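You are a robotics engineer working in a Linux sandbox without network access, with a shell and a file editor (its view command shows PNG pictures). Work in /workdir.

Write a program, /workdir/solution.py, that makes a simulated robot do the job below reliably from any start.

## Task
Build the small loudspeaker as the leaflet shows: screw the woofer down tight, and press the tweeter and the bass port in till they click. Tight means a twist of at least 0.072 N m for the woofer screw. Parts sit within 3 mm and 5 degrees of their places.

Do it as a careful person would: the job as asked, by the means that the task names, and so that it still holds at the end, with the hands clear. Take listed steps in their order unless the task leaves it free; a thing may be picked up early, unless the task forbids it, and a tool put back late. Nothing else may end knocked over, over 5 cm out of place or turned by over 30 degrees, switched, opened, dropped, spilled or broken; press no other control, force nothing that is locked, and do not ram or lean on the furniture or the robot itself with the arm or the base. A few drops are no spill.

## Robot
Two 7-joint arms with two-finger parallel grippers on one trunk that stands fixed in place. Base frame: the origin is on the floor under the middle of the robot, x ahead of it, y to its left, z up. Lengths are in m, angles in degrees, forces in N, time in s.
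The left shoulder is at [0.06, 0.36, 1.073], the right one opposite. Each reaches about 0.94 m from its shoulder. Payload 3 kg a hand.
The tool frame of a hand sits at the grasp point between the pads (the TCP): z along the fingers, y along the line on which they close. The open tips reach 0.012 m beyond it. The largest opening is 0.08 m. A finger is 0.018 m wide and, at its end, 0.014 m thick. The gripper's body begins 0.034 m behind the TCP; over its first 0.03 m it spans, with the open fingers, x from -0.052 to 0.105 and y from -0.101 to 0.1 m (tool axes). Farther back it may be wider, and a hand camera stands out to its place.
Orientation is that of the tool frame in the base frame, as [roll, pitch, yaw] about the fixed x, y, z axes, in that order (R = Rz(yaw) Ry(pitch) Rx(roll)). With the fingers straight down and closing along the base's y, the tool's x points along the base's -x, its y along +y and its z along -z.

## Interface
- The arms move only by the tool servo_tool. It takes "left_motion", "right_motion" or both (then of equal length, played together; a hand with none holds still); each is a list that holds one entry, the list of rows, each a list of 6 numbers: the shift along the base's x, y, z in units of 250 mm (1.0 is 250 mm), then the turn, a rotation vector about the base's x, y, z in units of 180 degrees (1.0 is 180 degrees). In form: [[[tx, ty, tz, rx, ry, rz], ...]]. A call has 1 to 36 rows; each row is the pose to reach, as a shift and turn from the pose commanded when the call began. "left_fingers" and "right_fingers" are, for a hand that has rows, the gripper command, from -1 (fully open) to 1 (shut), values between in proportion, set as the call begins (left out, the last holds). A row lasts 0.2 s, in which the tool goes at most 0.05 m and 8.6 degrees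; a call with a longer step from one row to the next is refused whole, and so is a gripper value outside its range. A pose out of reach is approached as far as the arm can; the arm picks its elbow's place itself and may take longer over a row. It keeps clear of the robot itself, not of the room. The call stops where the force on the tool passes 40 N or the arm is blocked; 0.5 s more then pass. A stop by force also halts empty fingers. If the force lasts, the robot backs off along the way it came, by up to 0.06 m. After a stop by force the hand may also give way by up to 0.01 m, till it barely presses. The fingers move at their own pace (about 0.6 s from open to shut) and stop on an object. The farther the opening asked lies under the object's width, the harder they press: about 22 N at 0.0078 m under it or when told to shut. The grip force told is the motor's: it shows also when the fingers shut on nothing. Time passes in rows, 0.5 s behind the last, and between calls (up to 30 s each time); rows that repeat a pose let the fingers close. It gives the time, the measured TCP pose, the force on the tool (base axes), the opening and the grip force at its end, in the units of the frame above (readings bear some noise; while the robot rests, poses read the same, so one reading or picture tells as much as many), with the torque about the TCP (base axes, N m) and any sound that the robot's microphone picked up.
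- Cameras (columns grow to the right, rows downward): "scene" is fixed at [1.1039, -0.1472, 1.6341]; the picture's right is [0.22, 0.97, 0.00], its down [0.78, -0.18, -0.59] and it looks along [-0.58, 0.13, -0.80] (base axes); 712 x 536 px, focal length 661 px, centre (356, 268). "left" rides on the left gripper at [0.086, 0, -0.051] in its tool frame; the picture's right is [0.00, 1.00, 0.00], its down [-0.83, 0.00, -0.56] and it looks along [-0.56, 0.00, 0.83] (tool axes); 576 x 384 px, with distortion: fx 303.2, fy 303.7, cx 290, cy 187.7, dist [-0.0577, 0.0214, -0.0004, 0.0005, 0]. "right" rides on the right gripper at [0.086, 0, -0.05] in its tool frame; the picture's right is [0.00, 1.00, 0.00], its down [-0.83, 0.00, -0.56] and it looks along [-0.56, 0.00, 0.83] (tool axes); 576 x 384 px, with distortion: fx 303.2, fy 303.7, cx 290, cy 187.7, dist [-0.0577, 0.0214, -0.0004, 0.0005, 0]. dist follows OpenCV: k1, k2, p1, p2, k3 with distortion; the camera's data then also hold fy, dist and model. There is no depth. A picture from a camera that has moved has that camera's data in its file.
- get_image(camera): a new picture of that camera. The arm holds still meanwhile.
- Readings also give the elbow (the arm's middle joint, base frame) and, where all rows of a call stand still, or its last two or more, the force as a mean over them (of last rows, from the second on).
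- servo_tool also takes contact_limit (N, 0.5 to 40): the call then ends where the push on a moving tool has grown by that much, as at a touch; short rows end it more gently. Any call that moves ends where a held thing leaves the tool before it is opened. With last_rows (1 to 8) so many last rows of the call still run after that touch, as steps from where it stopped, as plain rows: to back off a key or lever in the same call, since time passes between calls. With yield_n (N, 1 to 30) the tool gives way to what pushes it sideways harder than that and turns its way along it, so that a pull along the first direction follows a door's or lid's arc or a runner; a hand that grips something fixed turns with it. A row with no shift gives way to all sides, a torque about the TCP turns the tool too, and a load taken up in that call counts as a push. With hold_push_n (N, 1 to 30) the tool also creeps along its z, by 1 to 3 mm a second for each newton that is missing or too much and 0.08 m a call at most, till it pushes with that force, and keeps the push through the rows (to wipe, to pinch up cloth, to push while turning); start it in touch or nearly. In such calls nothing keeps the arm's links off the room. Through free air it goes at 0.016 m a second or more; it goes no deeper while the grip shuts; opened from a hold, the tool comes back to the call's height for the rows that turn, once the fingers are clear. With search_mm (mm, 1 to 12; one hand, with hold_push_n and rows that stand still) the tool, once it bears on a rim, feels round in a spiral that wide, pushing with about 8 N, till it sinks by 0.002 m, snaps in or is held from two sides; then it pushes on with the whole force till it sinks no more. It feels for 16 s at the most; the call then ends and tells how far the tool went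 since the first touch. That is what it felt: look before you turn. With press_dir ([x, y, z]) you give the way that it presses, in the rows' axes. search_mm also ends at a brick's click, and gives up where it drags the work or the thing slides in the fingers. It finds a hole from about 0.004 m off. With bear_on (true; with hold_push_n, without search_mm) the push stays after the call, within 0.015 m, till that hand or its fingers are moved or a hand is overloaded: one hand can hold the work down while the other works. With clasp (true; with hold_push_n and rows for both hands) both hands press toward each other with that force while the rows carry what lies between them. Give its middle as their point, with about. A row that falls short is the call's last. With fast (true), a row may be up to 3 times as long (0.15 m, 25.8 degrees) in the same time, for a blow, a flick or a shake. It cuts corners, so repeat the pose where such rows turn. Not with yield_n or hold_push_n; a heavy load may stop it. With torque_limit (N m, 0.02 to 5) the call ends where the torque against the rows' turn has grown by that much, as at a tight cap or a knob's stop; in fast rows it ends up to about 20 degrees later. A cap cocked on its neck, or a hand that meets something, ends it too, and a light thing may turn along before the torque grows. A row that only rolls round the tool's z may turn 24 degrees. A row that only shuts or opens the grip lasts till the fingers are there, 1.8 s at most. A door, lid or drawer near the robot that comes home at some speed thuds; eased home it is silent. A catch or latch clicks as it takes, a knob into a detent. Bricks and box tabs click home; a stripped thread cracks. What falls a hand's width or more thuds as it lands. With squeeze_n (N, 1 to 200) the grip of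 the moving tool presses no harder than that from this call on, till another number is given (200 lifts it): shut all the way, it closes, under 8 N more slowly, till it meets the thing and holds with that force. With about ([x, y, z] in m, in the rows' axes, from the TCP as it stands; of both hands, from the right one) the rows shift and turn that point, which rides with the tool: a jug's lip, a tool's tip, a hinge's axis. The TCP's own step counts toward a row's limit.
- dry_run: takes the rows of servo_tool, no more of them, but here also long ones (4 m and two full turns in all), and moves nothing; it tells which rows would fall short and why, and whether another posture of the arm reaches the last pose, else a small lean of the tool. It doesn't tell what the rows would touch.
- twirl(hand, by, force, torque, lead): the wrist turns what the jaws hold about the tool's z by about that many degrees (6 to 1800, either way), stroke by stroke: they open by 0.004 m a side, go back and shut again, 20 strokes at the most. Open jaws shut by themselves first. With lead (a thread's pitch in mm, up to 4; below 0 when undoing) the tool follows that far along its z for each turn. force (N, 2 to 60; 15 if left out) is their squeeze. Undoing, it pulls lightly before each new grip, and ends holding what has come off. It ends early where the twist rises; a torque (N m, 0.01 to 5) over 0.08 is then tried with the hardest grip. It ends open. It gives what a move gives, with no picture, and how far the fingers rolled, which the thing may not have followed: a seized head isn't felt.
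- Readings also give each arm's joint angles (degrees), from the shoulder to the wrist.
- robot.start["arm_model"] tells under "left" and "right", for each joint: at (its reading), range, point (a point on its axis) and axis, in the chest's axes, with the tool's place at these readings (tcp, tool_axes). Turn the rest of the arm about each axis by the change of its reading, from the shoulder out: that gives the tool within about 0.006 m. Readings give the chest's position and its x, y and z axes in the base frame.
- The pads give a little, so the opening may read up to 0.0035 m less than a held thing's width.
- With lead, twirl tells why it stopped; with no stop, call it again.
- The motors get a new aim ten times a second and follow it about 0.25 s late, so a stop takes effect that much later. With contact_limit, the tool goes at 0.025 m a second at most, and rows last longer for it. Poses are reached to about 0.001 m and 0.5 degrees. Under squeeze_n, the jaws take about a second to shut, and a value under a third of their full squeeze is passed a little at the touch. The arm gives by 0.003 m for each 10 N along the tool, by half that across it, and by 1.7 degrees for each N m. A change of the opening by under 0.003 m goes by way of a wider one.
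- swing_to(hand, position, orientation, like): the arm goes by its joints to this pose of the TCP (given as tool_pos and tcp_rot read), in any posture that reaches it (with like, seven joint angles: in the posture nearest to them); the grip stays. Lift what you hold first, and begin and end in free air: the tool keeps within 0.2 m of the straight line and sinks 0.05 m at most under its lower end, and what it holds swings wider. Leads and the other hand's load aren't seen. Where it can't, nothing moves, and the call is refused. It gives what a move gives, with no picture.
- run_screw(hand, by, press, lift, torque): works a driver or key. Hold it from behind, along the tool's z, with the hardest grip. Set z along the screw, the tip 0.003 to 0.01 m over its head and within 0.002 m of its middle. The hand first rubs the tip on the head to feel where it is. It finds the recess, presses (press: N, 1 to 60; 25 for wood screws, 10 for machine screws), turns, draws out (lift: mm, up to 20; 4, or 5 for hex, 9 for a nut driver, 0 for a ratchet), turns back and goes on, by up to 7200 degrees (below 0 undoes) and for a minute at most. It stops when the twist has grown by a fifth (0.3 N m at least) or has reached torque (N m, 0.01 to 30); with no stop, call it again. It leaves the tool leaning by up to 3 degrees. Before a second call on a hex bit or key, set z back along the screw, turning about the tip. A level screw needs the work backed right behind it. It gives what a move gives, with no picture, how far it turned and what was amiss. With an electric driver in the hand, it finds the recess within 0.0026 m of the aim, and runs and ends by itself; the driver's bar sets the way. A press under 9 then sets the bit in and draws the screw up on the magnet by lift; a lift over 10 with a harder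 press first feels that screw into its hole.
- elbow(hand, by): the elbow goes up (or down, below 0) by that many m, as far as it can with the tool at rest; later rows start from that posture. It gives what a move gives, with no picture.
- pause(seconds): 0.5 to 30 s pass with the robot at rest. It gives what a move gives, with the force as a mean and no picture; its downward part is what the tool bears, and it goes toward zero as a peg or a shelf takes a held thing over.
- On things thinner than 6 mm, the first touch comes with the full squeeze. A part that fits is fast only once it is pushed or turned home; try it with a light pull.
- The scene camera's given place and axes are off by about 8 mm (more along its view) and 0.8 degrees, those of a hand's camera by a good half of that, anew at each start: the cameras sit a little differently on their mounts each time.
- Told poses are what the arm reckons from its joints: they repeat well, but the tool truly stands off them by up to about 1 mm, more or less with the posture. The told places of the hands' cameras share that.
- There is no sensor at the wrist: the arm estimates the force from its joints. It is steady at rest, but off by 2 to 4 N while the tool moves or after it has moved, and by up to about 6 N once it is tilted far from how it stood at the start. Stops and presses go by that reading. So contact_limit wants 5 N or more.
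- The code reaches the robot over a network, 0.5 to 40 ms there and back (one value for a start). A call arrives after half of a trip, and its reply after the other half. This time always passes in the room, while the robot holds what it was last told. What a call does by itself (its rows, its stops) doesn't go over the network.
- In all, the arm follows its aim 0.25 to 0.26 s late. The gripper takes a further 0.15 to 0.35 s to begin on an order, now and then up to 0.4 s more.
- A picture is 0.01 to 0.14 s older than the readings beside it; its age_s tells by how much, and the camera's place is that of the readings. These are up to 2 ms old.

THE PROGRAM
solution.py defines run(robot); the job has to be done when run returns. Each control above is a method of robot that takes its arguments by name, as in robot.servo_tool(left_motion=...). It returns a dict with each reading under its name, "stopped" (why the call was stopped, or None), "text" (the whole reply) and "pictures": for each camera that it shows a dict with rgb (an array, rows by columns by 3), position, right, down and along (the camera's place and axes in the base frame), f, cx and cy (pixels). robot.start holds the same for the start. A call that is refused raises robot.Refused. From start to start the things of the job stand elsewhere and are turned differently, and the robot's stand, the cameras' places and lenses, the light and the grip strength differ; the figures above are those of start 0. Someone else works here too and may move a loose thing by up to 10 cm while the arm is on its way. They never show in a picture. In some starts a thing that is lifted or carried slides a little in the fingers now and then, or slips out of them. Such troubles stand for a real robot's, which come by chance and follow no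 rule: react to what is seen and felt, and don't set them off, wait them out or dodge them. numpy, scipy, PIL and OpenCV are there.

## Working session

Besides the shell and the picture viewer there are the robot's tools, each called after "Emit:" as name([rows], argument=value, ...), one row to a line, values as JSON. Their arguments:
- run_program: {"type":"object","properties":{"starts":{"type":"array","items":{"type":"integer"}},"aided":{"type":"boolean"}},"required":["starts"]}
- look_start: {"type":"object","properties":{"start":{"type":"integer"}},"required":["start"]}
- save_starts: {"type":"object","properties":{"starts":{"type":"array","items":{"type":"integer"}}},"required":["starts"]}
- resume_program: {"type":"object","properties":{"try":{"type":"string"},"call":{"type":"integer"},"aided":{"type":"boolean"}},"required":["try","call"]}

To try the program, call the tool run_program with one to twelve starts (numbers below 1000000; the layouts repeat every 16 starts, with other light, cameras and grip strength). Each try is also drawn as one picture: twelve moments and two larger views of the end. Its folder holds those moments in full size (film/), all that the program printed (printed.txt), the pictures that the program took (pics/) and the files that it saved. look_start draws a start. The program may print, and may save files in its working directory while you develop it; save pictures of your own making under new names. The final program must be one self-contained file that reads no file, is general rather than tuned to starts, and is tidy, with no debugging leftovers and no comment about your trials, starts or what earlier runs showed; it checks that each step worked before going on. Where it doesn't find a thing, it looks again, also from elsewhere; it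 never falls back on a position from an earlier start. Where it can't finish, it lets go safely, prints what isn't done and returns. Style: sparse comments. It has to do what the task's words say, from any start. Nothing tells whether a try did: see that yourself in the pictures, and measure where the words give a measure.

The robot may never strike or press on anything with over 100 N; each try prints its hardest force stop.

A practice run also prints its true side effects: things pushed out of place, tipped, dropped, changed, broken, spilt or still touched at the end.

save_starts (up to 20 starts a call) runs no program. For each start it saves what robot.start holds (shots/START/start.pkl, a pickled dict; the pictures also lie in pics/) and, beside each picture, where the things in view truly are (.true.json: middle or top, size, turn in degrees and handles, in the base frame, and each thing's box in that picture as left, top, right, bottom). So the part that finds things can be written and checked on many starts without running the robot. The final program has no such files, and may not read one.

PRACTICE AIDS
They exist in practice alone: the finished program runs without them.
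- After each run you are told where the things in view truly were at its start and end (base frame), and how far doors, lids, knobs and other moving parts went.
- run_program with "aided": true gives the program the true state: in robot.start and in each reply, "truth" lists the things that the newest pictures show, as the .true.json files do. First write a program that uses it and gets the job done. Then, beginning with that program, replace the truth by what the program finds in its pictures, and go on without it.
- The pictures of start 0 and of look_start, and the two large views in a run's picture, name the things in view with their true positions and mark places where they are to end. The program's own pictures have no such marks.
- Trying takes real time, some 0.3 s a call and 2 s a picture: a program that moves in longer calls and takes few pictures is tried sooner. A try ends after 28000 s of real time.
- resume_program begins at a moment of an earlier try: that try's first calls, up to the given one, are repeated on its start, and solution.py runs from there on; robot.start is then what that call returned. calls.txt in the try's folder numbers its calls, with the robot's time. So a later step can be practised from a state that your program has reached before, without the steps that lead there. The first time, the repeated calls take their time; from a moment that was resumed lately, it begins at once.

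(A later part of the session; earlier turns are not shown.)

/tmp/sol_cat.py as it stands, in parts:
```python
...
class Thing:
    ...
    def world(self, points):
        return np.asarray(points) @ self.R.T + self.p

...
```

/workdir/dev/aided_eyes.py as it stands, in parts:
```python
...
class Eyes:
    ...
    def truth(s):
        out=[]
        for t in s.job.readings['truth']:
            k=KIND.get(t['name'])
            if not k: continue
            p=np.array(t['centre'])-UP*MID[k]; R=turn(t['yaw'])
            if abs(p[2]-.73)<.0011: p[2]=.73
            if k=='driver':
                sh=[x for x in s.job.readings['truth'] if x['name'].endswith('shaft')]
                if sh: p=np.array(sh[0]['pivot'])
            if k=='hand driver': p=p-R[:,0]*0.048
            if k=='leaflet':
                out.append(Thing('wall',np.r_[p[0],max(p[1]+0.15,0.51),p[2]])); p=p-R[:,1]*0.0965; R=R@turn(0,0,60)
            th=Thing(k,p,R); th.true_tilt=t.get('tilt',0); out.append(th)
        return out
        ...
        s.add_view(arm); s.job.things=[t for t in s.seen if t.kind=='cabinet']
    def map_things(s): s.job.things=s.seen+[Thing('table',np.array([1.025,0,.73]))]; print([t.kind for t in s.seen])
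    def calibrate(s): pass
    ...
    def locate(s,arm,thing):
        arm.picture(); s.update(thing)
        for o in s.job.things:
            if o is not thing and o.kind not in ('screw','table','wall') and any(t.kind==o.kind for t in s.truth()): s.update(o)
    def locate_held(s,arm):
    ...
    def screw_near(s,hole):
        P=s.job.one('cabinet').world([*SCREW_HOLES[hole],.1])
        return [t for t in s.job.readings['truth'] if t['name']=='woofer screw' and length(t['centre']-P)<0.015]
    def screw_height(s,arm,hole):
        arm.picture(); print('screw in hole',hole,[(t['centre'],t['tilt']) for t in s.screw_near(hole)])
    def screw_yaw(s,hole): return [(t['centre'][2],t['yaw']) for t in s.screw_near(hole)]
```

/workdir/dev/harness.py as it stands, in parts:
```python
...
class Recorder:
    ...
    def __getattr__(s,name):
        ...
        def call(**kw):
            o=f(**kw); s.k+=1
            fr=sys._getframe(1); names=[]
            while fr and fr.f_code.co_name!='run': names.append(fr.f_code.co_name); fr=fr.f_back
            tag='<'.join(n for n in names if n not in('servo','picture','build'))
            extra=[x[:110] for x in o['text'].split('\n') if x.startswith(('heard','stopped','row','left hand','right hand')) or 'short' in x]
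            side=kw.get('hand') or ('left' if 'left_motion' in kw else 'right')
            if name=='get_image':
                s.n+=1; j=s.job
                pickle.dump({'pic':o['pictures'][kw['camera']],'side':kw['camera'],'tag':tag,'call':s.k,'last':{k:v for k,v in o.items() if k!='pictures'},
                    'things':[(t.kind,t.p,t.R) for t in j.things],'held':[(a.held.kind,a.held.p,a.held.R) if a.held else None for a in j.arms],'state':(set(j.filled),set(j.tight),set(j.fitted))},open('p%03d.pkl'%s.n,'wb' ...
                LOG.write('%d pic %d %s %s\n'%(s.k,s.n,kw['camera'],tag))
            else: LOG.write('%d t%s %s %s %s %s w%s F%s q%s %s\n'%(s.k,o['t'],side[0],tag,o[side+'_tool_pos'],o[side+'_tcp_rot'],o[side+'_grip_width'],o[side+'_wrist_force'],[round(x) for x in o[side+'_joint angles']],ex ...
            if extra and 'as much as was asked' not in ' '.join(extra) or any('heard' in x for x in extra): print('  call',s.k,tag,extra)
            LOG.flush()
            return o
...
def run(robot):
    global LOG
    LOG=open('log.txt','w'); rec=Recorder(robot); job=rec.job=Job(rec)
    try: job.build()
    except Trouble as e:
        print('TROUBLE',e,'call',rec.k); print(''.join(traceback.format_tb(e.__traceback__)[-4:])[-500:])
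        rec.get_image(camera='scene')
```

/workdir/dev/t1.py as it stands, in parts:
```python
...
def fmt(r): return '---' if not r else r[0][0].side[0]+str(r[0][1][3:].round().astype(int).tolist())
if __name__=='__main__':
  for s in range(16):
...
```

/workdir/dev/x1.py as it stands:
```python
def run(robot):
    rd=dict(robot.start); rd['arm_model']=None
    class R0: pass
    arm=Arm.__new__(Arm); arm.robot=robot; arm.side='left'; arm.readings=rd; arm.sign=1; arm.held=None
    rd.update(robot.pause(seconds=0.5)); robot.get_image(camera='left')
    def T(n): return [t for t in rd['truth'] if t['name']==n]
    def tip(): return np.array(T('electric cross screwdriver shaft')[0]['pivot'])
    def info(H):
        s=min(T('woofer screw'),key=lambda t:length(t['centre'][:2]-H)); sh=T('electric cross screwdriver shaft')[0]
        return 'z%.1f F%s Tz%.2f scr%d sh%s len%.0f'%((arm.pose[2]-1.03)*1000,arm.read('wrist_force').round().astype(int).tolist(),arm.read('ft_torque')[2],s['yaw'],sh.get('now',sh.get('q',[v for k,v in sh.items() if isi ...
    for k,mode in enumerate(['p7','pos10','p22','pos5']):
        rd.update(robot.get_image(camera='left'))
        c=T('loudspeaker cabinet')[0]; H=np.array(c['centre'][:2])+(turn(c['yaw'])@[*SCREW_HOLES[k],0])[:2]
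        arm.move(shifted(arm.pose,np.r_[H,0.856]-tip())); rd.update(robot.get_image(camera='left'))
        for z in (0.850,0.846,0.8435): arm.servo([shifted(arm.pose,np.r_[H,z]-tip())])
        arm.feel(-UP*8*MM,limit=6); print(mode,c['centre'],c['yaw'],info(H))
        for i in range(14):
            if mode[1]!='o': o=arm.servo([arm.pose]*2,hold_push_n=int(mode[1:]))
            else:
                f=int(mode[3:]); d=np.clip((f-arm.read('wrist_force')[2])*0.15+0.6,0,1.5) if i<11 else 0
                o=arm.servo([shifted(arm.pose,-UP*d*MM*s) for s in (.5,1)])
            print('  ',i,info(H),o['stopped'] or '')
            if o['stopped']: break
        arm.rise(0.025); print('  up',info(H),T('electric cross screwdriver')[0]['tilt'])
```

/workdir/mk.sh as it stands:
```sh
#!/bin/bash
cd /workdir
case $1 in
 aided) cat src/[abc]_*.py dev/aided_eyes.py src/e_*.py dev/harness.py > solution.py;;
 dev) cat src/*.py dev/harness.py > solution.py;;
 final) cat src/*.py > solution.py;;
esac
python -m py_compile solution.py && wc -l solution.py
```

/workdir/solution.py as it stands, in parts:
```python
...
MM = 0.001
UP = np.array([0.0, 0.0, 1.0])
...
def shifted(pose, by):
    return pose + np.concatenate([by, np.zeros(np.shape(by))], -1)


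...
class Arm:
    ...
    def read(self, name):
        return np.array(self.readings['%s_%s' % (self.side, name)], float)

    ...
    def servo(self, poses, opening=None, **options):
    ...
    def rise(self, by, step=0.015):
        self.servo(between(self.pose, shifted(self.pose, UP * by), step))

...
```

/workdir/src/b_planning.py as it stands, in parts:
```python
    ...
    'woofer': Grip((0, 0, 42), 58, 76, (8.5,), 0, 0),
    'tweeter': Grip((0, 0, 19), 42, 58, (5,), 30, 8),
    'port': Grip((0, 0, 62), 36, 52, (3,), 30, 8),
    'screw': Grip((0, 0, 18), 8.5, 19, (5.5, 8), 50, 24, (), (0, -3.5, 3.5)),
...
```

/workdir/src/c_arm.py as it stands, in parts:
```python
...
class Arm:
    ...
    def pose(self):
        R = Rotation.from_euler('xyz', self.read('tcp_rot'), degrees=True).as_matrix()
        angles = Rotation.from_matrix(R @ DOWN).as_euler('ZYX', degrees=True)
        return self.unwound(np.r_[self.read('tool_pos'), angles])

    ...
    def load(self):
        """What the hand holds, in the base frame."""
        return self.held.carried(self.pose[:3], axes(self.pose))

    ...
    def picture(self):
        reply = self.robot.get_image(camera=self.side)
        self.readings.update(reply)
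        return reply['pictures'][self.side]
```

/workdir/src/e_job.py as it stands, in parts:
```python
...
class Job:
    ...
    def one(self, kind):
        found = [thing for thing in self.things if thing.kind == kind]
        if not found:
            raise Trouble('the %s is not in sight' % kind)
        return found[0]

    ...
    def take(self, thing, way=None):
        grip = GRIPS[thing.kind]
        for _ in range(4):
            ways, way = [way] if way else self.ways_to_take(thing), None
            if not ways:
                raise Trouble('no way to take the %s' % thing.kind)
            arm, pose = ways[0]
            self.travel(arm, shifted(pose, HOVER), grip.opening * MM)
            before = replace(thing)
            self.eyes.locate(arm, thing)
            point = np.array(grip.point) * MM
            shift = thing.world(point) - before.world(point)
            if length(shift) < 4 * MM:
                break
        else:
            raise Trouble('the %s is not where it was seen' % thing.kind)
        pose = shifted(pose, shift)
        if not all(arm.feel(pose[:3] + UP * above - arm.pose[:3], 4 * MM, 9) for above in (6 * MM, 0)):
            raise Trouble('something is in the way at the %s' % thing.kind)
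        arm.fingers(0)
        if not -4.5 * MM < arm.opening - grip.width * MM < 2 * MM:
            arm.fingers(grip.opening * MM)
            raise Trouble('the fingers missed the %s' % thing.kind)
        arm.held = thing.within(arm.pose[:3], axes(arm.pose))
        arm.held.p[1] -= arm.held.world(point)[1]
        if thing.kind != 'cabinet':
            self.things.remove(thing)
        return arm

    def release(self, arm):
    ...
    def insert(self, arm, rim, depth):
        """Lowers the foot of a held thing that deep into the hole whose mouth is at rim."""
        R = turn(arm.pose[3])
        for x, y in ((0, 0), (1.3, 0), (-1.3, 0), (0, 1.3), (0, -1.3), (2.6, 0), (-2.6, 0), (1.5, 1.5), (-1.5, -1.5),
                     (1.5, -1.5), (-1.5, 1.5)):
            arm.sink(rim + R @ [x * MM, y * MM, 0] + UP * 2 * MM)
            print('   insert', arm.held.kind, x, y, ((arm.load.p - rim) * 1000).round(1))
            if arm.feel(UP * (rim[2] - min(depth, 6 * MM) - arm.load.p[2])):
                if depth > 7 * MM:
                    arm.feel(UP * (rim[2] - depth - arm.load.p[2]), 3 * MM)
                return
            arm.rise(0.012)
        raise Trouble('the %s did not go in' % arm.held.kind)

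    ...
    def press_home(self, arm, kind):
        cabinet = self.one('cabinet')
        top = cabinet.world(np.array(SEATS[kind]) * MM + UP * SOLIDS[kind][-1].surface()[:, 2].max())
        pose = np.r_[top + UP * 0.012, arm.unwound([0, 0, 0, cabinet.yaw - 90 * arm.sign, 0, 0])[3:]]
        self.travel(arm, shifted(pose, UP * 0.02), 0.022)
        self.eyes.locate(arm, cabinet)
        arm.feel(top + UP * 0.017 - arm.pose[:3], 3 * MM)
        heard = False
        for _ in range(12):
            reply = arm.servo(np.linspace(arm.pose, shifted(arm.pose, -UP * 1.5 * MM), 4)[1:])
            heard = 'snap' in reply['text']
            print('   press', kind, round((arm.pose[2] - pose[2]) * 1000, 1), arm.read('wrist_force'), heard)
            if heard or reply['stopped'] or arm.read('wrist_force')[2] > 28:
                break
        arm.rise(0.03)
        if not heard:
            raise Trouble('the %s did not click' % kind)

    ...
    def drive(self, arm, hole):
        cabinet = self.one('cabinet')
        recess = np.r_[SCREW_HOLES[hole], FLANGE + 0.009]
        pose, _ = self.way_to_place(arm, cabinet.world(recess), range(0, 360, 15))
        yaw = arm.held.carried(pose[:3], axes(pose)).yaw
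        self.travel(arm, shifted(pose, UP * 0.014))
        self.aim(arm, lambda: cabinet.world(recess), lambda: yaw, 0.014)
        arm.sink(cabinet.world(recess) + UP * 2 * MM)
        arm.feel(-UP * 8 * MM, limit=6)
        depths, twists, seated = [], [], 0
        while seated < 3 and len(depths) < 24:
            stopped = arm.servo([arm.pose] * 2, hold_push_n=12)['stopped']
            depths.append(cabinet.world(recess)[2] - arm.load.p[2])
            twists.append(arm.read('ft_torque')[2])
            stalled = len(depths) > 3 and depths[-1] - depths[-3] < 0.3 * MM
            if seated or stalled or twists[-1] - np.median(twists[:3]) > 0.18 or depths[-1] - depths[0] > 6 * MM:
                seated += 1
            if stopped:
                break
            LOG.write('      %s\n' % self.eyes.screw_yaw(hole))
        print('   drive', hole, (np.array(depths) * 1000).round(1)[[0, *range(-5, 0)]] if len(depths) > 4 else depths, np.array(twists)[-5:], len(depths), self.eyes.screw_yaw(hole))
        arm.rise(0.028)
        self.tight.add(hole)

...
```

Emit:
resume_program(try="030_start1", call=141, aided=true)

```text
start 1: the program ran to its end; ended at 292 s after 81 calls; force stops 2, the hardest at 40 N; side effects: nearfield tool power is still touched; picture: runs/031_start1/film.png
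truly, at the start (base frame, m): loudspeaker cabinet middle [0.555, -0.012, 0.78], turned 0.0 degrees; woofer middle [0.42, 0.03, 0.753], turned -175.0 degrees; woofer screw middle [0.341, -0.01, 0.74], turned -177.0 degrees; woofer screw middle [0.631, 0.127, 0.74], turned -6.0 degrees; woofer screw middle [0.843, -0.062, 0.74], turned 62.0 degrees; woofer screw middle [0.719, -0.137, 0.74], turned -67.0 degrees; tweeter middle [0.52, 0.165, 0.742], turned -166.0 degrees; bass port middle [0.384, -0.053, 0.762], turned -177.0 degrees; loudspeaker leaflet middle [0.633, 0.342, 0.863], turned 4.0 degrees; electric cross screwdriver middle [0.722, 0.127, 0.889], turned -9.0 degrees; way bar (green end pushed in: it drives in; red: o middle [0.721, 0.123, 0.838], slid to 0.005 (shut -0.005, open 0.005); electric cross screwdriver shaft middle [0.722, 0.128, 0.785], turned to -0.0 degrees (shut 0.0, open 360.0); yellow screwdriver block middle [0.722, 0.128, 0.765], turned -9.0 degrees; cross screwdriver middle [0.74, -0.1, 0.745], turned 0.0 degrees; woofer screw block middle [0.715, -0.027, 0.742], turned 0.0 degrees; driver valve middle [0.899, -0.092, 0.786], turned -115.0 degrees
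truly, at the end (base frame, m): loudspeaker cabinet middle [0.555, -0.012, 0.78], turned 0.0 degrees; woofer middle [0.554, -0.012, 0.819], turned 180.0 degrees; woofer screw middle [0.524, 0.019, 0.827], turned 132.0 degrees; woofer screw middle [0.524, -0.043, 0.832], turned 2.0 degrees; woofer screw middle [0.586, 0.019, 0.827], turned -138.0 degrees; woofer screw middle [0.586, -0.043, 0.827], turned -122.0 degrees; tweeter middle [0.52, 0.165, 0.742], turned -166.0 degrees; bass port middle [0.384, -0.053, 0.762], turned -177.0 degrees; electric cross screwdriver middle [0.587, 0.017, 1.01], turned 2.0 degrees; way bar (green end pushed in: it drives in; red: o middle [0.587, 0.013, 0.959], slid to 0.005 (shut -0.005, open 0.005); electric cross screwdriver shaft middle [0.586, 0.018, 0.906], turned to -6985.6 degrees (shut 0.0, open 360.0); yellow screwdriver block middle [0.722, 0.128, 0.765], turned -9.0 degrees; woofer screw block middle [0.715, -0.027, 0.742], turned 0.0 degrees; cross screwdriver middle [0.74, -0.1, 0.745], turned 0.0 degrees; power valve middle [0.899, -0.012, 0.804], turned -130.0 degrees; power valve middle [0.899, 0.068, 0.804], turned -75.0 degrees
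truly, parts that move: way bar (green end pushed in: it drives in; red: o slides from -5 (shut) to 5 (open) mm: 5 at the start, 5 to 5 on the way, 5 at the end; electric cross screwdriver shaft turns from 0 (shut) to 360 (open) degrees: -0 at the start, -6985.6 to -0 on the way, -6985.6 at the end
cr2 sh0.0 len194 
   10 z2.9 F[0, 1, 4] Tz0.21 scr2 sh0.0 len194 
   11 z2.9 F[0, 1, 4] Tz0.23 scr2 sh0.0 len194 
   12 z2.9 F[0, 2, 4] Tz0.29 scr2 sh0.0 len194 
   13 z2.9 F[1, 1, 2] Tz0.32 scr2 sh0.0 len194 
  up z26.9 F[0, 0, -2] Tz0.15 scr2 sh0.0 len194 0
pos10 [0.555, -0.012, 0.78] 0.0 z3.8 F[0, 1, -2] Tz0.20 scr-144 sh0.0 len194
   0 z3.8 F[-1, 1, 3] Tz0.18 scr-144 sh0.0 len194 
   1 z3.7 F[-1, 1, 6] Tz0.21 scr178 sh-38.3 len194 
   2 z3.3 F[-1, 1, 7] Tz0.22 scr3 sh-214.2 len194 
   3 z2.7 F[-1, 1, 8] Tz0.23 scr126 sh-451.1 len194 
   4 z2.2 F[-1, 1, 8] Tz0.19 scr-179 sh-756.7 len194 
   5 z1.2 F[-1, 1, 8] Tz0.18 scr-161 sh-1099.5 len194 
   6 z0.5 F[-1, 1, 8] Tz0.21 scr-154 sh-1453.7 len194 
   7 z-0.4 F[-1, 1, 9] Tz0.31 scr-144 sh-1804.5 len194 
   8 z-1.1 F[-1, 2, 9] Tz0.28 scr-135 sh-2156.6 len194 
   9 z-1.4 F[0, 0, 0] Tz0.17 scr132 sh-2362.4 len194 stopped in row 2 (left hand): the force on the tool passed its limit at 40 N (the readings are from after the stop); the commanded pose is now the measured one
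  up z23.7 F[1, 1, -3] Tz0.06 scr132 sh-2362.4 len194 0
p22 [0.555, -0.012, 0.78] 0.0 z2.6 F[0, 1, 5] Tz0.11 scr-26 sh-2362.8 len194
   0 z1.8 F[-1, 2, 15] Tz0.22 scr15 sh-2680.9 len194 
   1 z-0.2 F[-1, 2, 16] Tz0.28 scr-90 sh-3506.4 len194 
   2 z-1.9 F[-1, 2, 17] Tz0.28 scr149 sh-4347.5 len194 
   3 z-3.5 F[1, 0, -1] Tz0.22 scr-122 sh-4809.7 len192 stopped in row 2 (left hand): the force on the tool passed its limit at 40 N (the readings are from after the stop); the commanded pose is now the measured one
  up z22.2 F[0, -1, -3] Tz0.22 scr-122 sh-4809.7 len193 1
pos5 [0.555, -0.012, 0.78] 0.0 z1.4 F[0, 1, -2] Tz0.13 scr-157 sh-4843.9 len192
   0 z1.4 F[0, 1, 0] Tz0.11 scr-157 sh-4843.9 len192 
   1 z1.3 F[0, 1, 4] Tz0.12 scr-176 sh-4863.2 len192 
   2 z1.1 F[0, 1, 4] Tz0.12 scr73 sh-4973.3 len193 
   3 z0.6 F[0, 1, 6] Tz0.13 scr-90 sh-5136.7 len193 
   4 z0.2 F[0, 1, 6] Tz0.14 scr63 sh-5343.6 len192 
   5 z-0.3 F[0, 1, 7] Tz0.09 scr-156 sh-5562.3 len193 
   6 z-0.8 F[0, 0, 6] Tz0.11 scr4 sh-5762.8 len192 
   7 z-1.1 F[-1, 0, 6] Tz0.15 scr159 sh-5966.8 len193 
   8 z-1.6 F[-1, 0, 6] Tz0.18 scr-46 sh-6171.8 len192 
   9 z-2.1 F[-1, 0, 7] Tz0.16 scr112 sh-6374.2 len193 
   10 z-2.6 F[0, 0, 7] Tz0.13 scr-93 sh-6579.7 len192 
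   11 z-2.9 F[0, 0, 7] Tz0.08 scr111 sh-6735.9 len193 
   12 z-3.2 F[0, 0, 6] Tz0.07 scr-7 sh-6853.1 len193 
   13 z-3.4 F[0, 0, 6] Tz0.11 scr-104 sh-6950.1 len193 
  up z19.3 F[1, -1, -3] Tz0.14 scr-138 sh-6985.6 len192 0
```

```bash
cd /workdir && python - <<'E'
p='dev/x1.py'; s=open(p).read()
s=s.replace("['p7','pos10','p22','pos5']","['pos5','pos4','p9','pos6']").replace("for i in range(14):","first=T('electric cross screwdriver shaft')[0]['now']; n=0\n        for i in range(32):").replace(" if i<11 else 0","")
s=s.replace("""            print('  ',i,info(H),o['stopped'] or '')
            if o['stopped']: break""","""            if first-T('electric cross screwdriver shaft')[0]['now']>2000 or o['stopped'] or i==31: n+=1; print('  ',i,info(H),'STOP' if o['stopped'] else '')
            if o['stopped'] or n>9: break""")
open(p,'w').write(s)
E
cat src/[abc]_*.py dev/aided_eyes.py src/e_*.py dev/x1.py > solution.py
```

```text
(no output)
```

Emit:
resume_program(try="030_start1", call=141, aided=true)

```text
start 1: the program ran to its end; ended at 335 s after 127 calls; force stops 2, the hardest at 40 N; side effects: nearfield tool power is still touched; picture: runs/032_start1/film.png
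truly, at the start (base frame, m): loudspeaker cabinet middle [0.555, -0.012, 0.78], turned 0.0 degrees; woofer middle [0.42, 0.03, 0.753], turned -175.0 degrees; woofer screw middle [0.341, -0.01, 0.74], turned -177.0 degrees; woofer screw middle [0.631, 0.127, 0.74], turned -6.0 degrees; woofer screw middle [0.843, -0.062, 0.74], turned 62.0 degrees; woofer screw middle [0.719, -0.137, 0.74], turned -67.0 degrees; tweeter middle [0.52, 0.165, 0.742], turned -166.0 degrees; bass port middle [0.384, -0.053, 0.762], turned -177.0 degrees; loudspeaker leaflet middle [0.633, 0.342, 0.863], turned 4.0 degrees; electric cross screwdriver middle [0.722, 0.127, 0.889], turned -9.0 degrees; way bar (green end pushed in: it drives in; red: o middle [0.721, 0.123, 0.838], slid to 0.005 (shut -0.005, open 0.005); electric cross screwdriver shaft middle [0.722, 0.128, 0.785], turned to -0.0 degrees (shut 0.0, open 360.0); yellow screwdriver block middle [0.722, 0.128, 0.765], turned -9.0 degrees; cross screwdriver middle [0.74, -0.1, 0.745], turned 0.0 degrees; woofer screw block middle [0.715, -0.027, 0.742], turned 0.0 degrees; driver valve middle [0.899, -0.092, 0.786], turned -115.0 degrees
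truly, at the end (base frame, m): loudspeaker cabinet middle [0.55, -0.005, 0.78], turned -10.0 degrees; woofer middle [0.549, -0.005, 0.819], turned 170.0 degrees; woofer screw middle [0.524, 0.031, 0.827], turned 76.0 degrees; woofer screw middle [0.514, -0.03, 0.827], turned -115.0 degrees; woofer screw middle [0.586, 0.02, 0.827], turned 128.0 degrees; woofer screw middle [0.575, -0.041, 0.827], turned -130.0 degrees; tweeter middle [0.52, 0.165, 0.742], turned -166.0 degrees; bass port middle [0.384, -0.053, 0.762], turned -177.0 degrees; electric cross screwdriver middle [0.588, 0.02, 1.013], turned 2.0 degrees; way bar (green end pushed in: it drives in; red: o middle [0.588, 0.015, 0.962], slid to 0.005 (shut -0.005, open 0.005); electric cross screwdriver shaft middle [0.587, 0.02, 0.909], turned to -10647.8 degrees (shut 0.0, open 360.0); yellow screwdriver block middle [0.722, 0.128, 0.765], turned -9.0 degrees; woofer screw block middle [0.715, -0.027, 0.742], turned 0.0 degrees; cross screwdriver middle [0.74, -0.1, 0.745], turned 0.0 degrees; power valve middle [0.899, -0.012, 0.804], turned -130.0 degrees; power valve middle [0.899, 0.068, 0.804], turned -75.0 degrees
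truly, parts that move: way bar (green end pushed in: it drives in; red: o slides from -5 (shut) to 5 (open) mm: 5 at the start, 5 to 5 on the way, 5 at the end; electric cross screwdriver shaft turns from 0 (shut) to 360 (open) degrees: -0 at the start, -10647.8 to -0 on the way, -10647.8 at the end
pos5 [0.555, -0.012, 0.78] 0.0 z2.9 F[1, 0, -1] Tz0.32 scr4 sh0.0 len194
   13 z-1.7 F[-1, 1, 8] Tz0.30 scr43 sh-2121.9 len194 
   14 z-1.8 F[0, 1, 8] Tz0.71 scr-58 sh-2224.7 len194 
   15 z-1.8 F[0, 1, 7] Tz0.42 scr-81 sh-2247.5 len194 
   16 z-1.9 F[0, 2, 7] Tz0.34 scr-91 sh-2257.6 len194 
   17 z-1.3 F[2, 1, 5] Tz0.14 scr-103 sh-2304.7 len194 
   18 z-1.8 F[0, 1, 0] Tz0.29 scr-105 sh-2416.3 len193 STOP
  up z23.0 F[1, 1, -3] Tz0.09 scr-105 sh-2416.3 len193 0
pos4 [0.555, -0.012, 0.78] 0.0 z2.9 F[0, 0, -1] Tz0.12 scr-145 sh-2429.9 len193
   15 z-1.8 F[1, 0, 6] Tz0.20 scr-109 sh-4559.6 len193 
   16 z-2.6 F[-1, 1, 4] Tz0.20 scr-160 sh-4668.7 len193 
   17 z-2.6 F[-1, 1, 8] Tz0.35 scr127 sh-4740.3 len193 
   18 z-3.1 F[0, -1, 7] Tz0.63 scr124 sh-4843.2 len193 
   19 z-3.5 F[0, 1, 6] Tz0.31 scr110 sh-4936.8 len192 
   20 z-2.9 F[0, 2, 12] Tz0.25 scr97 sh-4998.8 len192 
   21 z-4.1 F[1, 0, 6] Tz0.40 scr95 sh-5139.5 len192 
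   22 z-3.8 F[2, 1, 6] Tz0.12 scr90 sh-5258.3 len191 
   23 z-4.8 F[0, 0, 4] Tz0.35 scr90 sh-5324.9 len191 
   24 z-4.6 F[1, 2, 10] Tz0.09 scr85 sh-5442.9 len190 
  up z18.1 F[0, 0, -4] Tz0.22 scr79 sh-5508.3 len191 0
p9 [0.552, -0.007, 0.78] -7.0 z-0.6 F[0, 0, 0] Tz0.20 scr-50 sh-5545.8 len190
   18 z-5.0 F[0, 0, 6] Tz0.27 scr102 sh-7553.8 len191 
   19 z-5.3 F[0, 0, 6] Tz0.28 scr-32 sh-7688.3 len191 
   20 z-5.3 F[0, 1, 6] Tz0.38 scr-80 sh-7744.2 len191 
   21 z-5.3 F[0, 0, 4] Tz0.29 scr-95 sh-7753.1 len191 
   22 z-4.7 F[2, 0, 8] Tz0.25 scr-112 sh-7794.3 len190 
   23 z-5.1 F[0, 0, 8] Tz0.20 scr-116 sh-7906.2 len190 
   24 z-6.0 F[1, 0, 3] Tz0.37 scr-116 sh-7958.9 len190 
   25 z-4.9 F[1, 2, 4] Tz0.18 scr-121 sh-7980.0 len190 
   26 z-6.3 F[2, 0, 5] Tz0.33 scr-121 sh-8053.0 len190 
   27 z-6.5 F[0, 1, 5] Tz0.30 scr-125 sh-8136.6 len190 
  up z15.5 F[0, 0, -2] Tz0.17 scr-130 sh-8147.1 len190 1
pos6 [0.55, -0.005, 0.78] -10.0 z-1.8 F[-1, 0, -2] Tz0.34 scr-167 sh-8182.8 len189
   11 z-6.3 F[0, 1, 8] Tz0.25 scr-34 sh-10209.2 len190 
   12 z-6.5 F[0, -1, 8] Tz0.76 scr148 sh-10400.1 len190 
   13 z-6.1 F[2, 2, 7] Tz0.09 scr132 sh-10547.8 len189 
   14 z-6.4 F[1, 0, 0] Tz0.25 scr128 sh-10647.8 len189 STOP
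  up z18.5 F[0, 2, -4] Tz0.09 scr128 sh-10647.8 len188 1
```

```bash
cd /workdir && python - <<'E'
p='dev/x1.py'; s=open(p).read()
a=s.index("        first=T("); b=s.index("        arm.rise(0.025)")
s=s[:a]+'''        loaded=False; n=0
        for i in range(9):
            o=arm.servo([shifted(arm.pose,-UP*MM*d) for d in np.arange(1,31)*(0.09 if loaded else 0.11)],contact_limit=int(mode[3:]) if loaded else 16)
            print('  ',i,info(H),(o['stopped'] or '')[:0],[l[:75] for l in o['text'].split('\\n') if l.startswith('stopped in')],o['t']); loaded=not o['stopped']; n+=bool(o['stopped'])
            if n>1: break
'''+s[b:]
s=s.replace("['pos5','pos4','p9','pos6']","['pos8','pos8','pos11','pos14']")
open(p,'w').write(s)
E
cat src/[abc]_*.py dev/aided_eyes.py src/e_*.py dev/x1.py > solution.py
```

```text
(no output)
```

Emit:
resume_program(try="030_start1", call=141, aided=true)

```text
start 1: the program ran to its end; ended at 369 s after 61 calls; force stops 1, the hardest at 40 N; side effects: nearfield tool power is still touched; picture: runs/033_start1/film.png
truly, at the start (base frame, m): loudspeaker cabinet middle [0.555, -0.012, 0.78], turned 0.0 degrees; woofer middle [0.42, 0.03, 0.753], turned -175.0 degrees; woofer screw middle [0.341, -0.01, 0.74], turned -177.0 degrees; woofer screw middle [0.631, 0.127, 0.74], turned -6.0 degrees; woofer screw middle [0.843, -0.062, 0.74], turned 62.0 degrees; woofer screw middle [0.719, -0.137, 0.74], turned -67.0 degrees; tweeter middle [0.52, 0.165, 0.742], turned -166.0 degrees; bass port middle [0.384, -0.053, 0.762], turned -177.0 degrees; loudspeaker leaflet middle [0.633, 0.342, 0.863], turned 4.0 degrees; electric cross screwdriver middle [0.722, 0.127, 0.889], turned -9.0 degrees; way bar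 (green end pushed in: it drives in; red: o middle [0.721, 0.123, 0.838], slid to 0.005 (shut -0.005, open 0.005); electric cross screwdriver shaft middle [0.722, 0.128, 0.785], turned to -0.0 degrees (shut 0.0, open 360.0); yellow screwdriver block middle [0.722, 0.128, 0.765], turned -9.0 degrees; cross screwdriver middle [0.74, -0.1, 0.745], turned 0.0 degrees; woofer screw block middle [0.715, -0.027, 0.742], turned 0.0 degrees; driver valve middle [0.899, -0.092, 0.786], turned -115.0 degrees
truly, at the end (base frame, m): loudspeaker cabinet middle [0.555, -0.012, 0.78], turned 0.0 degrees; woofer middle [0.555, -0.012, 0.819], turned 180.0 degrees; woofer screw middle [0.524, 0.019, 0.827], turned 98.0 degrees; woofer screw middle [0.524, -0.043, 0.827], turned -113.0 degrees; woofer screw middle [0.586, 0.019, 0.827], turned 126.0 degrees; woofer screw middle [0.586, -0.043, 0.827], turned -124.0 degrees; tweeter middle [0.52, 0.165, 0.742], turned -166.0 degrees; bass port middle [0.384, -0.053, 0.762], turned -177.0 degrees; electric cross screwdriver middle [0.587, 0.019, 1.013], turned 4.0 degrees; way bar (green end pushed in: it drives in; red: o middle [0.587, 0.014, 0.962], slid to 0.005 (shut -0.005, open 0.005); electric cross screwdriver shaft middle [0.586, 0.019, 0.909], turned to -10129.7 degrees (shut 0.0, open 360.0); yellow screwdriver block middle [0.722, 0.128, 0.765], turned -9.0 degrees; woofer screw block middle [0.715, -0.027, 0.742], turned 0.0 degrees; cross screwdriver middle [0.74, -0.1, 0.745], turned 0.0 degrees; power valve middle [0.899, -0.012, 0.804], turned -130.0 degrees; power valve middle [0.899, 0.068, 0.804], turned -75.0 degrees
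truly, parts that move: way bar (green end pushed in: it drives in; red: o slides from -5 (shut) to 5 (open) mm: 5 at the start, 5 to 5 on the way, 5 at the end; electric cross screwdriver shaft turns from 0 (shut) to 360 (open) degrees: -0 at the start, -10129.7 to -0 on the way, -10129.7 at the end
 Tz0.28 scr-27 sh-30.9 len194
   0 z2.5 F[1, 1, 4] Tz0.18 scr144 sh-220.0 len194  [] 234.2
   1 z0.0 F[-1, 2, 7] Tz0.26 scr170 sh-1274.2 len194  [] 240.8
   2 z-1.5 F[1, 1, -1] Tz0.16 scr-74 sh-2315.4 len194  ['stopped in row 28 (left hand): the force on the tool changed by as much as '] 246.8
   3 z-2.4 F[0, 0, 5] Tz0.23 scr-94 sh-2351.1 len194  [] 253.4
   4 z-1.5 F[0, -1, 0] Tz0.17 scr-113 sh-2436.3 len194  ['stopped in row 8 (left hand): the force on the tool changed by as much as w'] 255.6
  up z23.0 F[1, 1, -2] Tz0.05 scr-113 sh-2436.3 len194 0
pos8 [0.555, -0.012, 0.78] 0.0 z3.4 F[0, 1, -2] Tz0.21 scr-144 sh-2436.3 len193
   0 z2.8 F[0, 1, 5] Tz0.21 scr-10 sh-2663.3 len194  [] 269.8
   1 z0.3 F[-1, 1, 4] Tz0.11 scr27 sh-3708.5 len193  [] 276.4
   2 z-2.1 F[1, -1, 0] Tz0.21 scr-167 sh-4677.6 len194  ['stopped in row 26 (left hand): the force on the tool changed by as much as '] 282.1
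   3 z-2.1 F[1, 1, 8] Tz0.22 scr118 sh-4748.9 len194  [] 288.7
   4 z-1.6 F[1, -1, -2] Tz0.13 scr98 sh-4839.9 len193  ['stopped in row 7 (left hand): the force on the tool changed by as much as w'] 290.7
  up z23.3 F[1, 0, -3] Tz0.15 scr98 sh-4839.9 len193 0
pos11 [0.555, -0.012, 0.78] 0.0 z3.2 F[0, 0, 0] Tz0.20 scr-29 sh-4852.5 len193
   0 z2.7 F[0, 1, 6] Tz0.24 scr114 sh-5070.0 len194  [] 305.1
   1 z0.4 F[1, 0, 7] Tz0.30 scr138 sh-6126.9 len193  [] 311.6
   2 z-2.4 F[-2, 0, 6] Tz0.51 scr-72 sh-7107.2 len194  [] 318.1
   3 z-3.3 F[1, 0, 0] Tz0.27 scr-116 sh-7317.7 len193  ['stopped in row 11 (left hand): the force on the tool changed by as much as '] 320.9
   4 z-3.3 F[0, 0, 5] Tz0.16 scr-116 sh-7317.7 len193  [] 327.5
   5 z-2.9 F[2, 1, 0] Tz0.07 scr-124 sh-7493.1 len192  ['stopped in row 10 (left hand): the force on the tool changed by as much as '] 329.9
  up z21.8 F[1, 0, -2] Tz0.06 scr-124 sh-7493.1 len192 0
pos14 [0.555, -0.012, 0.78] 0.0 z1.9 F[2, 0, 1] Tz0.21 scr-127 sh-7493.1 len192
   0 z1.4 F[1, 0, 6] Tz0.11 scr56 sh-7671.3 len192  [] 344.0
   1 z-1.2 F[1, 0, 6] Tz0.23 scr-60 sh-8519.8 len193  [] 350.6
   2 z-3.5 F[0, 0, 6] Tz0.35 scr-65 sh-9605.4 len192  [] 357.1
   3 z-3.6 F[1, 0, 2] Tz0.38 scr133 sh-9935.2 len191  ['stopped in row 12 (left hand): the force on the tool passed its limit at 40'] 360.0
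   4 z-4.6 F[1, 1, 6] Tz0.76 scr133 sh-9966.1 len191  [] 366.5
   5 z-4.4 F[2, 0, 0] Tz0.03 scr126 sh-10129.7 len191  ['stopped in row 4 (left hand): the force on the tool changed by as much as w'] 367.8
  up z20.8 F[0, 1, -3] Tz0.01 scr126 sh-10129.7 len191 1
```

```bash
cd /workdir && cat > dev/pv.py <<'E'
import sys,cv2,pickle,numpy as np
# pv.py run cols n[:x0,y0,x1,y1[:scale]] ...  (upright coordinates)
def show(run,cols,specs,out='/tmp/o.png'):
    ims=[]
    for s in specs:
        a=s.split(':'); r=run
        if '/' in a[0]: r,a[0]=a[0].split('/')
        d=pickle.load(open('/workdir/runs/%s/p%03d.pkl'%(r,int(a[0])),'rb')); im=d['pic']['rgb'][...,::-1]
        if d['side']!='scene': im=im[::-1,::-1]
        if len(a)>1 and a[1]: x0,y0,x1,y1=map(int,a[1].split(',')); im=im[y0:y1,x0:x1]
        k=float(a[2]) if len(a)>2 else 1
        im=cv2.resize(im,None,fx=k,fy=k,interpolation=cv2.INTER_CUBIC); cv2.putText(im,a[0]+d['side'][0],(3,14),0,.5,(0,0,255),1); ims.append(im)
    tile(ims,cols,out)
def tile(ims,cols,out='/tmp/o.png'):
    ims=[np.dstack([i]*3) if i.ndim==2 else i for i in ims]
    H=max(i.shape[0] for i in ims); W=max(i.shape[1] for i in ims)
    M=np.zeros((H*((len(ims)+cols-1)//cols),W*cols,3),np.uint8)
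    for k,i in enumerate(ims): M[k//cols*H:k//cols*H+i.shape[0],k%cols*W:k%cols*W+i.shape[1]]=i
    cv2.imwrite(out,M)
if __name__=='__main__': show(sys.argv[1],int(sys.argv[2]),sys.argv[3:])
E
python dev/pv.py 030_start2 3 1 2 3 4 5 6 7 8 9 10 11 12
```

```text
(no output)
```

View /tmp/o.png

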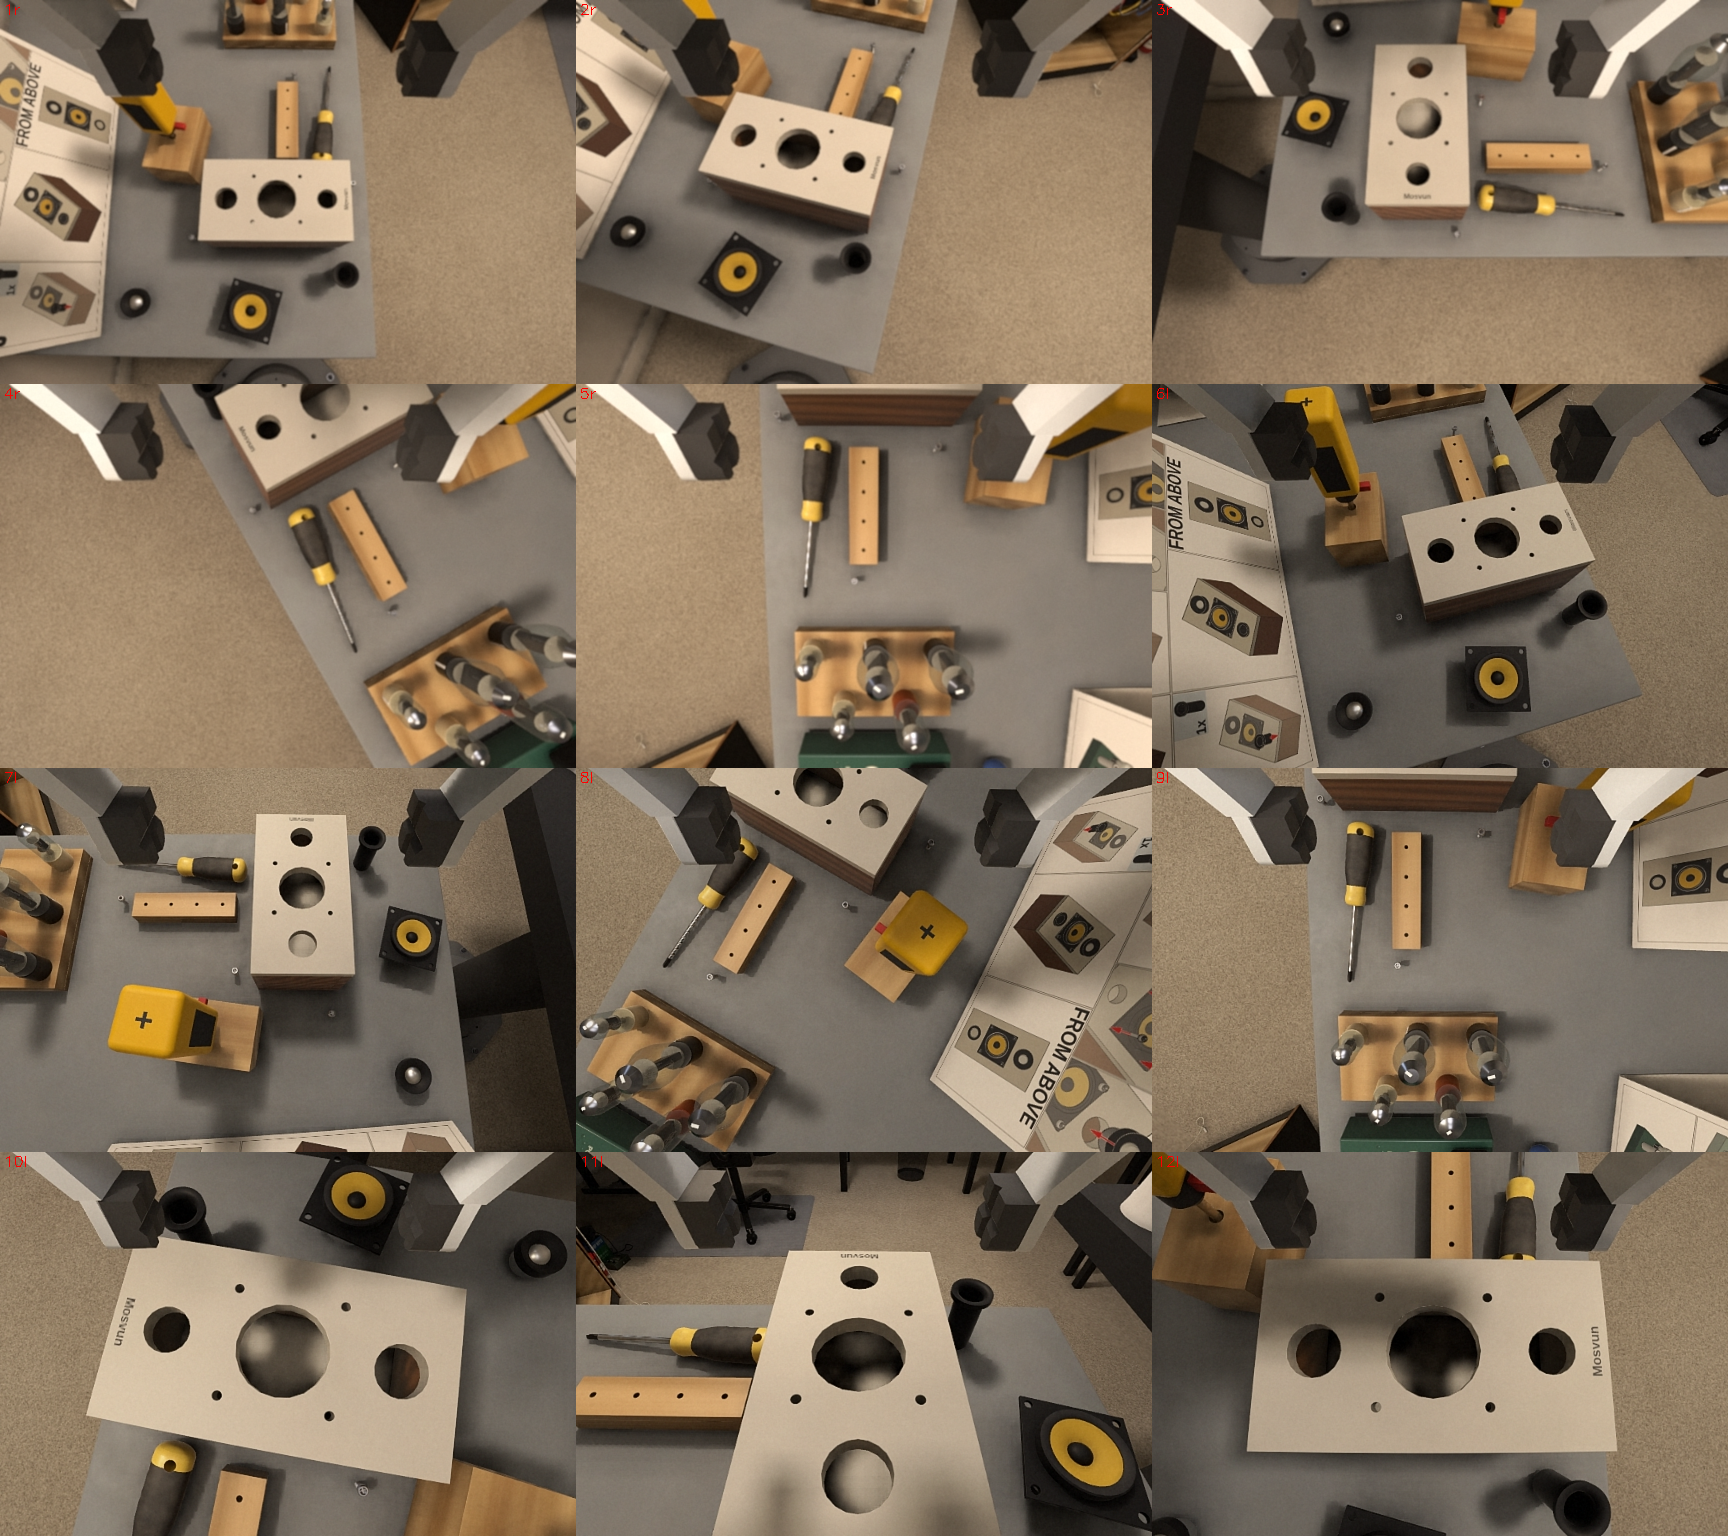

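```bash
cd /workdir && python - <<'E'
p='src/e_job.py'; s=open(p).read()
a=s.index("        depths, twists, seated = [], [], 0"); b=s.index("        self.tight.add(hole)")
s=s[:a]+'''        top, stops, loaded, log = arm.pose[2], [], False, []
        for _ in range(12):
            feed = np.outer(np.arange(1, 31), -UP) * (0.09 if loaded else 0.11) * MM
            loaded = not arm.servo([shifted(arm.pose, by) for by in feed], contact_limit=10 if loaded else 16)['stopped']
            log.append((round((top - arm.pose[2]) * 1000, 1), int(not loaded), float(arm.read('ft_torque')[2]), *self.eyes.screw_yaw(hole)))
            if not loaded and top - arm.pose[2] > 3.2 * MM:
                stops.append(arm.pose[2])
                if len(stops) > 1 and stops[-2] - stops[-1] < 0.7 * MM:
                    break
        print('   drive', hole, round((cabinet.world(recess)[2] - arm.load.p[2]) * 1000, 1), str(log).replace('np.float64', '').replace(' ', ''))
        arm.rise(0.028)
'''+s[b:]
s=s.replace("""        if thing.kind != 'cabinet':
            self.things.remove(thing)
""","""        if thing.kind != 'cabinet':
            self.things.remove(thing)
        arm.picture()
""")
s=s.replace("""        arm.rise(0.03)
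        if not heard:""","""        arm.rise(0.03)
        arm.picture()
        if not heard:""")
s=s.replace("""            print('   press', kind, round((arm.pose[2] - pose[2]) * 1000, 1), arm.read('wrist_force'), heard)
""","")
s=s.replace("""            print('   insert', arm.held.kind, x, y, ((arm.load.p - rim) * 1000).round(1))
""","""            if x or y:
                print('   insert', arm.held.kind, x, y, ((arm.load.p - rim) * 1000).round(1))
""")
open(p,'w').write(s)
p='src/b_planning.py'; s=open(p).read()
s=s.replace("42, 58, (5,), 30, 8)","42, 58, (5,), 30, 0)").replace("36, 52, (3,), 30, 8)","36, 50, (3,), 30, 0)")
open(p,'w').write(s)
p='dev/aided_eyes.py'; s=open(p).read()
s=s.replace("s.job.things=s.seen+[Thing('table',np.array([1.025,0,.73]))]; print([t.kind for t in s.seen])","s.job.things=[t for t in s.seen if t.kind!='rack']+[Thing('table',np.array([1.025,0,.73])),Thing('rack',np.array([.933,s.job.one('block').p[1]+.015 if 0 else [t for t in s.seen if t.kind=='block'][0].p[1]+.015,.73]))]")
s=s.replace("s.job.one('block').p[1]+.015 if 0 else ","")
s=s.replace("print('screw in hole',hole,[(t['centre'],t['tilt']) for t in s.screw_near(hole)])","x=[(t['centre'][2],t['tilt']) for t in s.screw_near(hole)]; x==[(.832,0)] or print('screw in hole',hole,x)")
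s=s.replace("return [(t['centre'][2],t['yaw']) for t in s.screw_near(hole)]","return [int(t['yaw']) for t in s.screw_near(hole)]")
s=s.replace("if sh: p=np.array(sh[0]['pivot'])","if sh: p=np.array(sh[0]['pivot'])\n                elif t.get('tilt',0): continue")
s=s.replace("o.kind not in ('screw','table','wall')","o.kind not in ('screw','table','wall','rack')")
open(p,'w').write(s)
p='dev/harness.py'; s=open(p).read()
s=s.replace("'last':{k:v for k,v in o.items() if k!='pictures'},","'last':{k:v for k,v in {**j.readings,**o}.items() if k not in('pictures','arm_model')},")
s=s.replace("print(''.join(traceback.format_tb(e.__traceback__)[-4:])[-500:])","print([f.name for f in traceback.extract_tb(e.__traceback__)][2:])")
s=s.replace("if extra and 'as much as was asked' not in ' '.join(extra) or any('heard' in x for x in extra): print('  call',s.k,tag,extra)","if extra and 'as much as was asked' not in ' '.join(extra) and extra!=['heard: snap']: print('  call',s.k,tag[:30],[x[:70] for x in extra])")
open(p,'w').write(s)
E
timeout 570 python dev/fake.py 2 4 8 10 14 2>&1 | sed -E 's/([lr]:[a-z]+ \[[^]]*\]) \1/\1/g' | cut -c1-600 | grep -E "==|port|TROUB"; ./mk.sh aided
```

```text
== 2 r:woofer [-35, 0, 0] Traceback (most recent call last):
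945 solution.py
```

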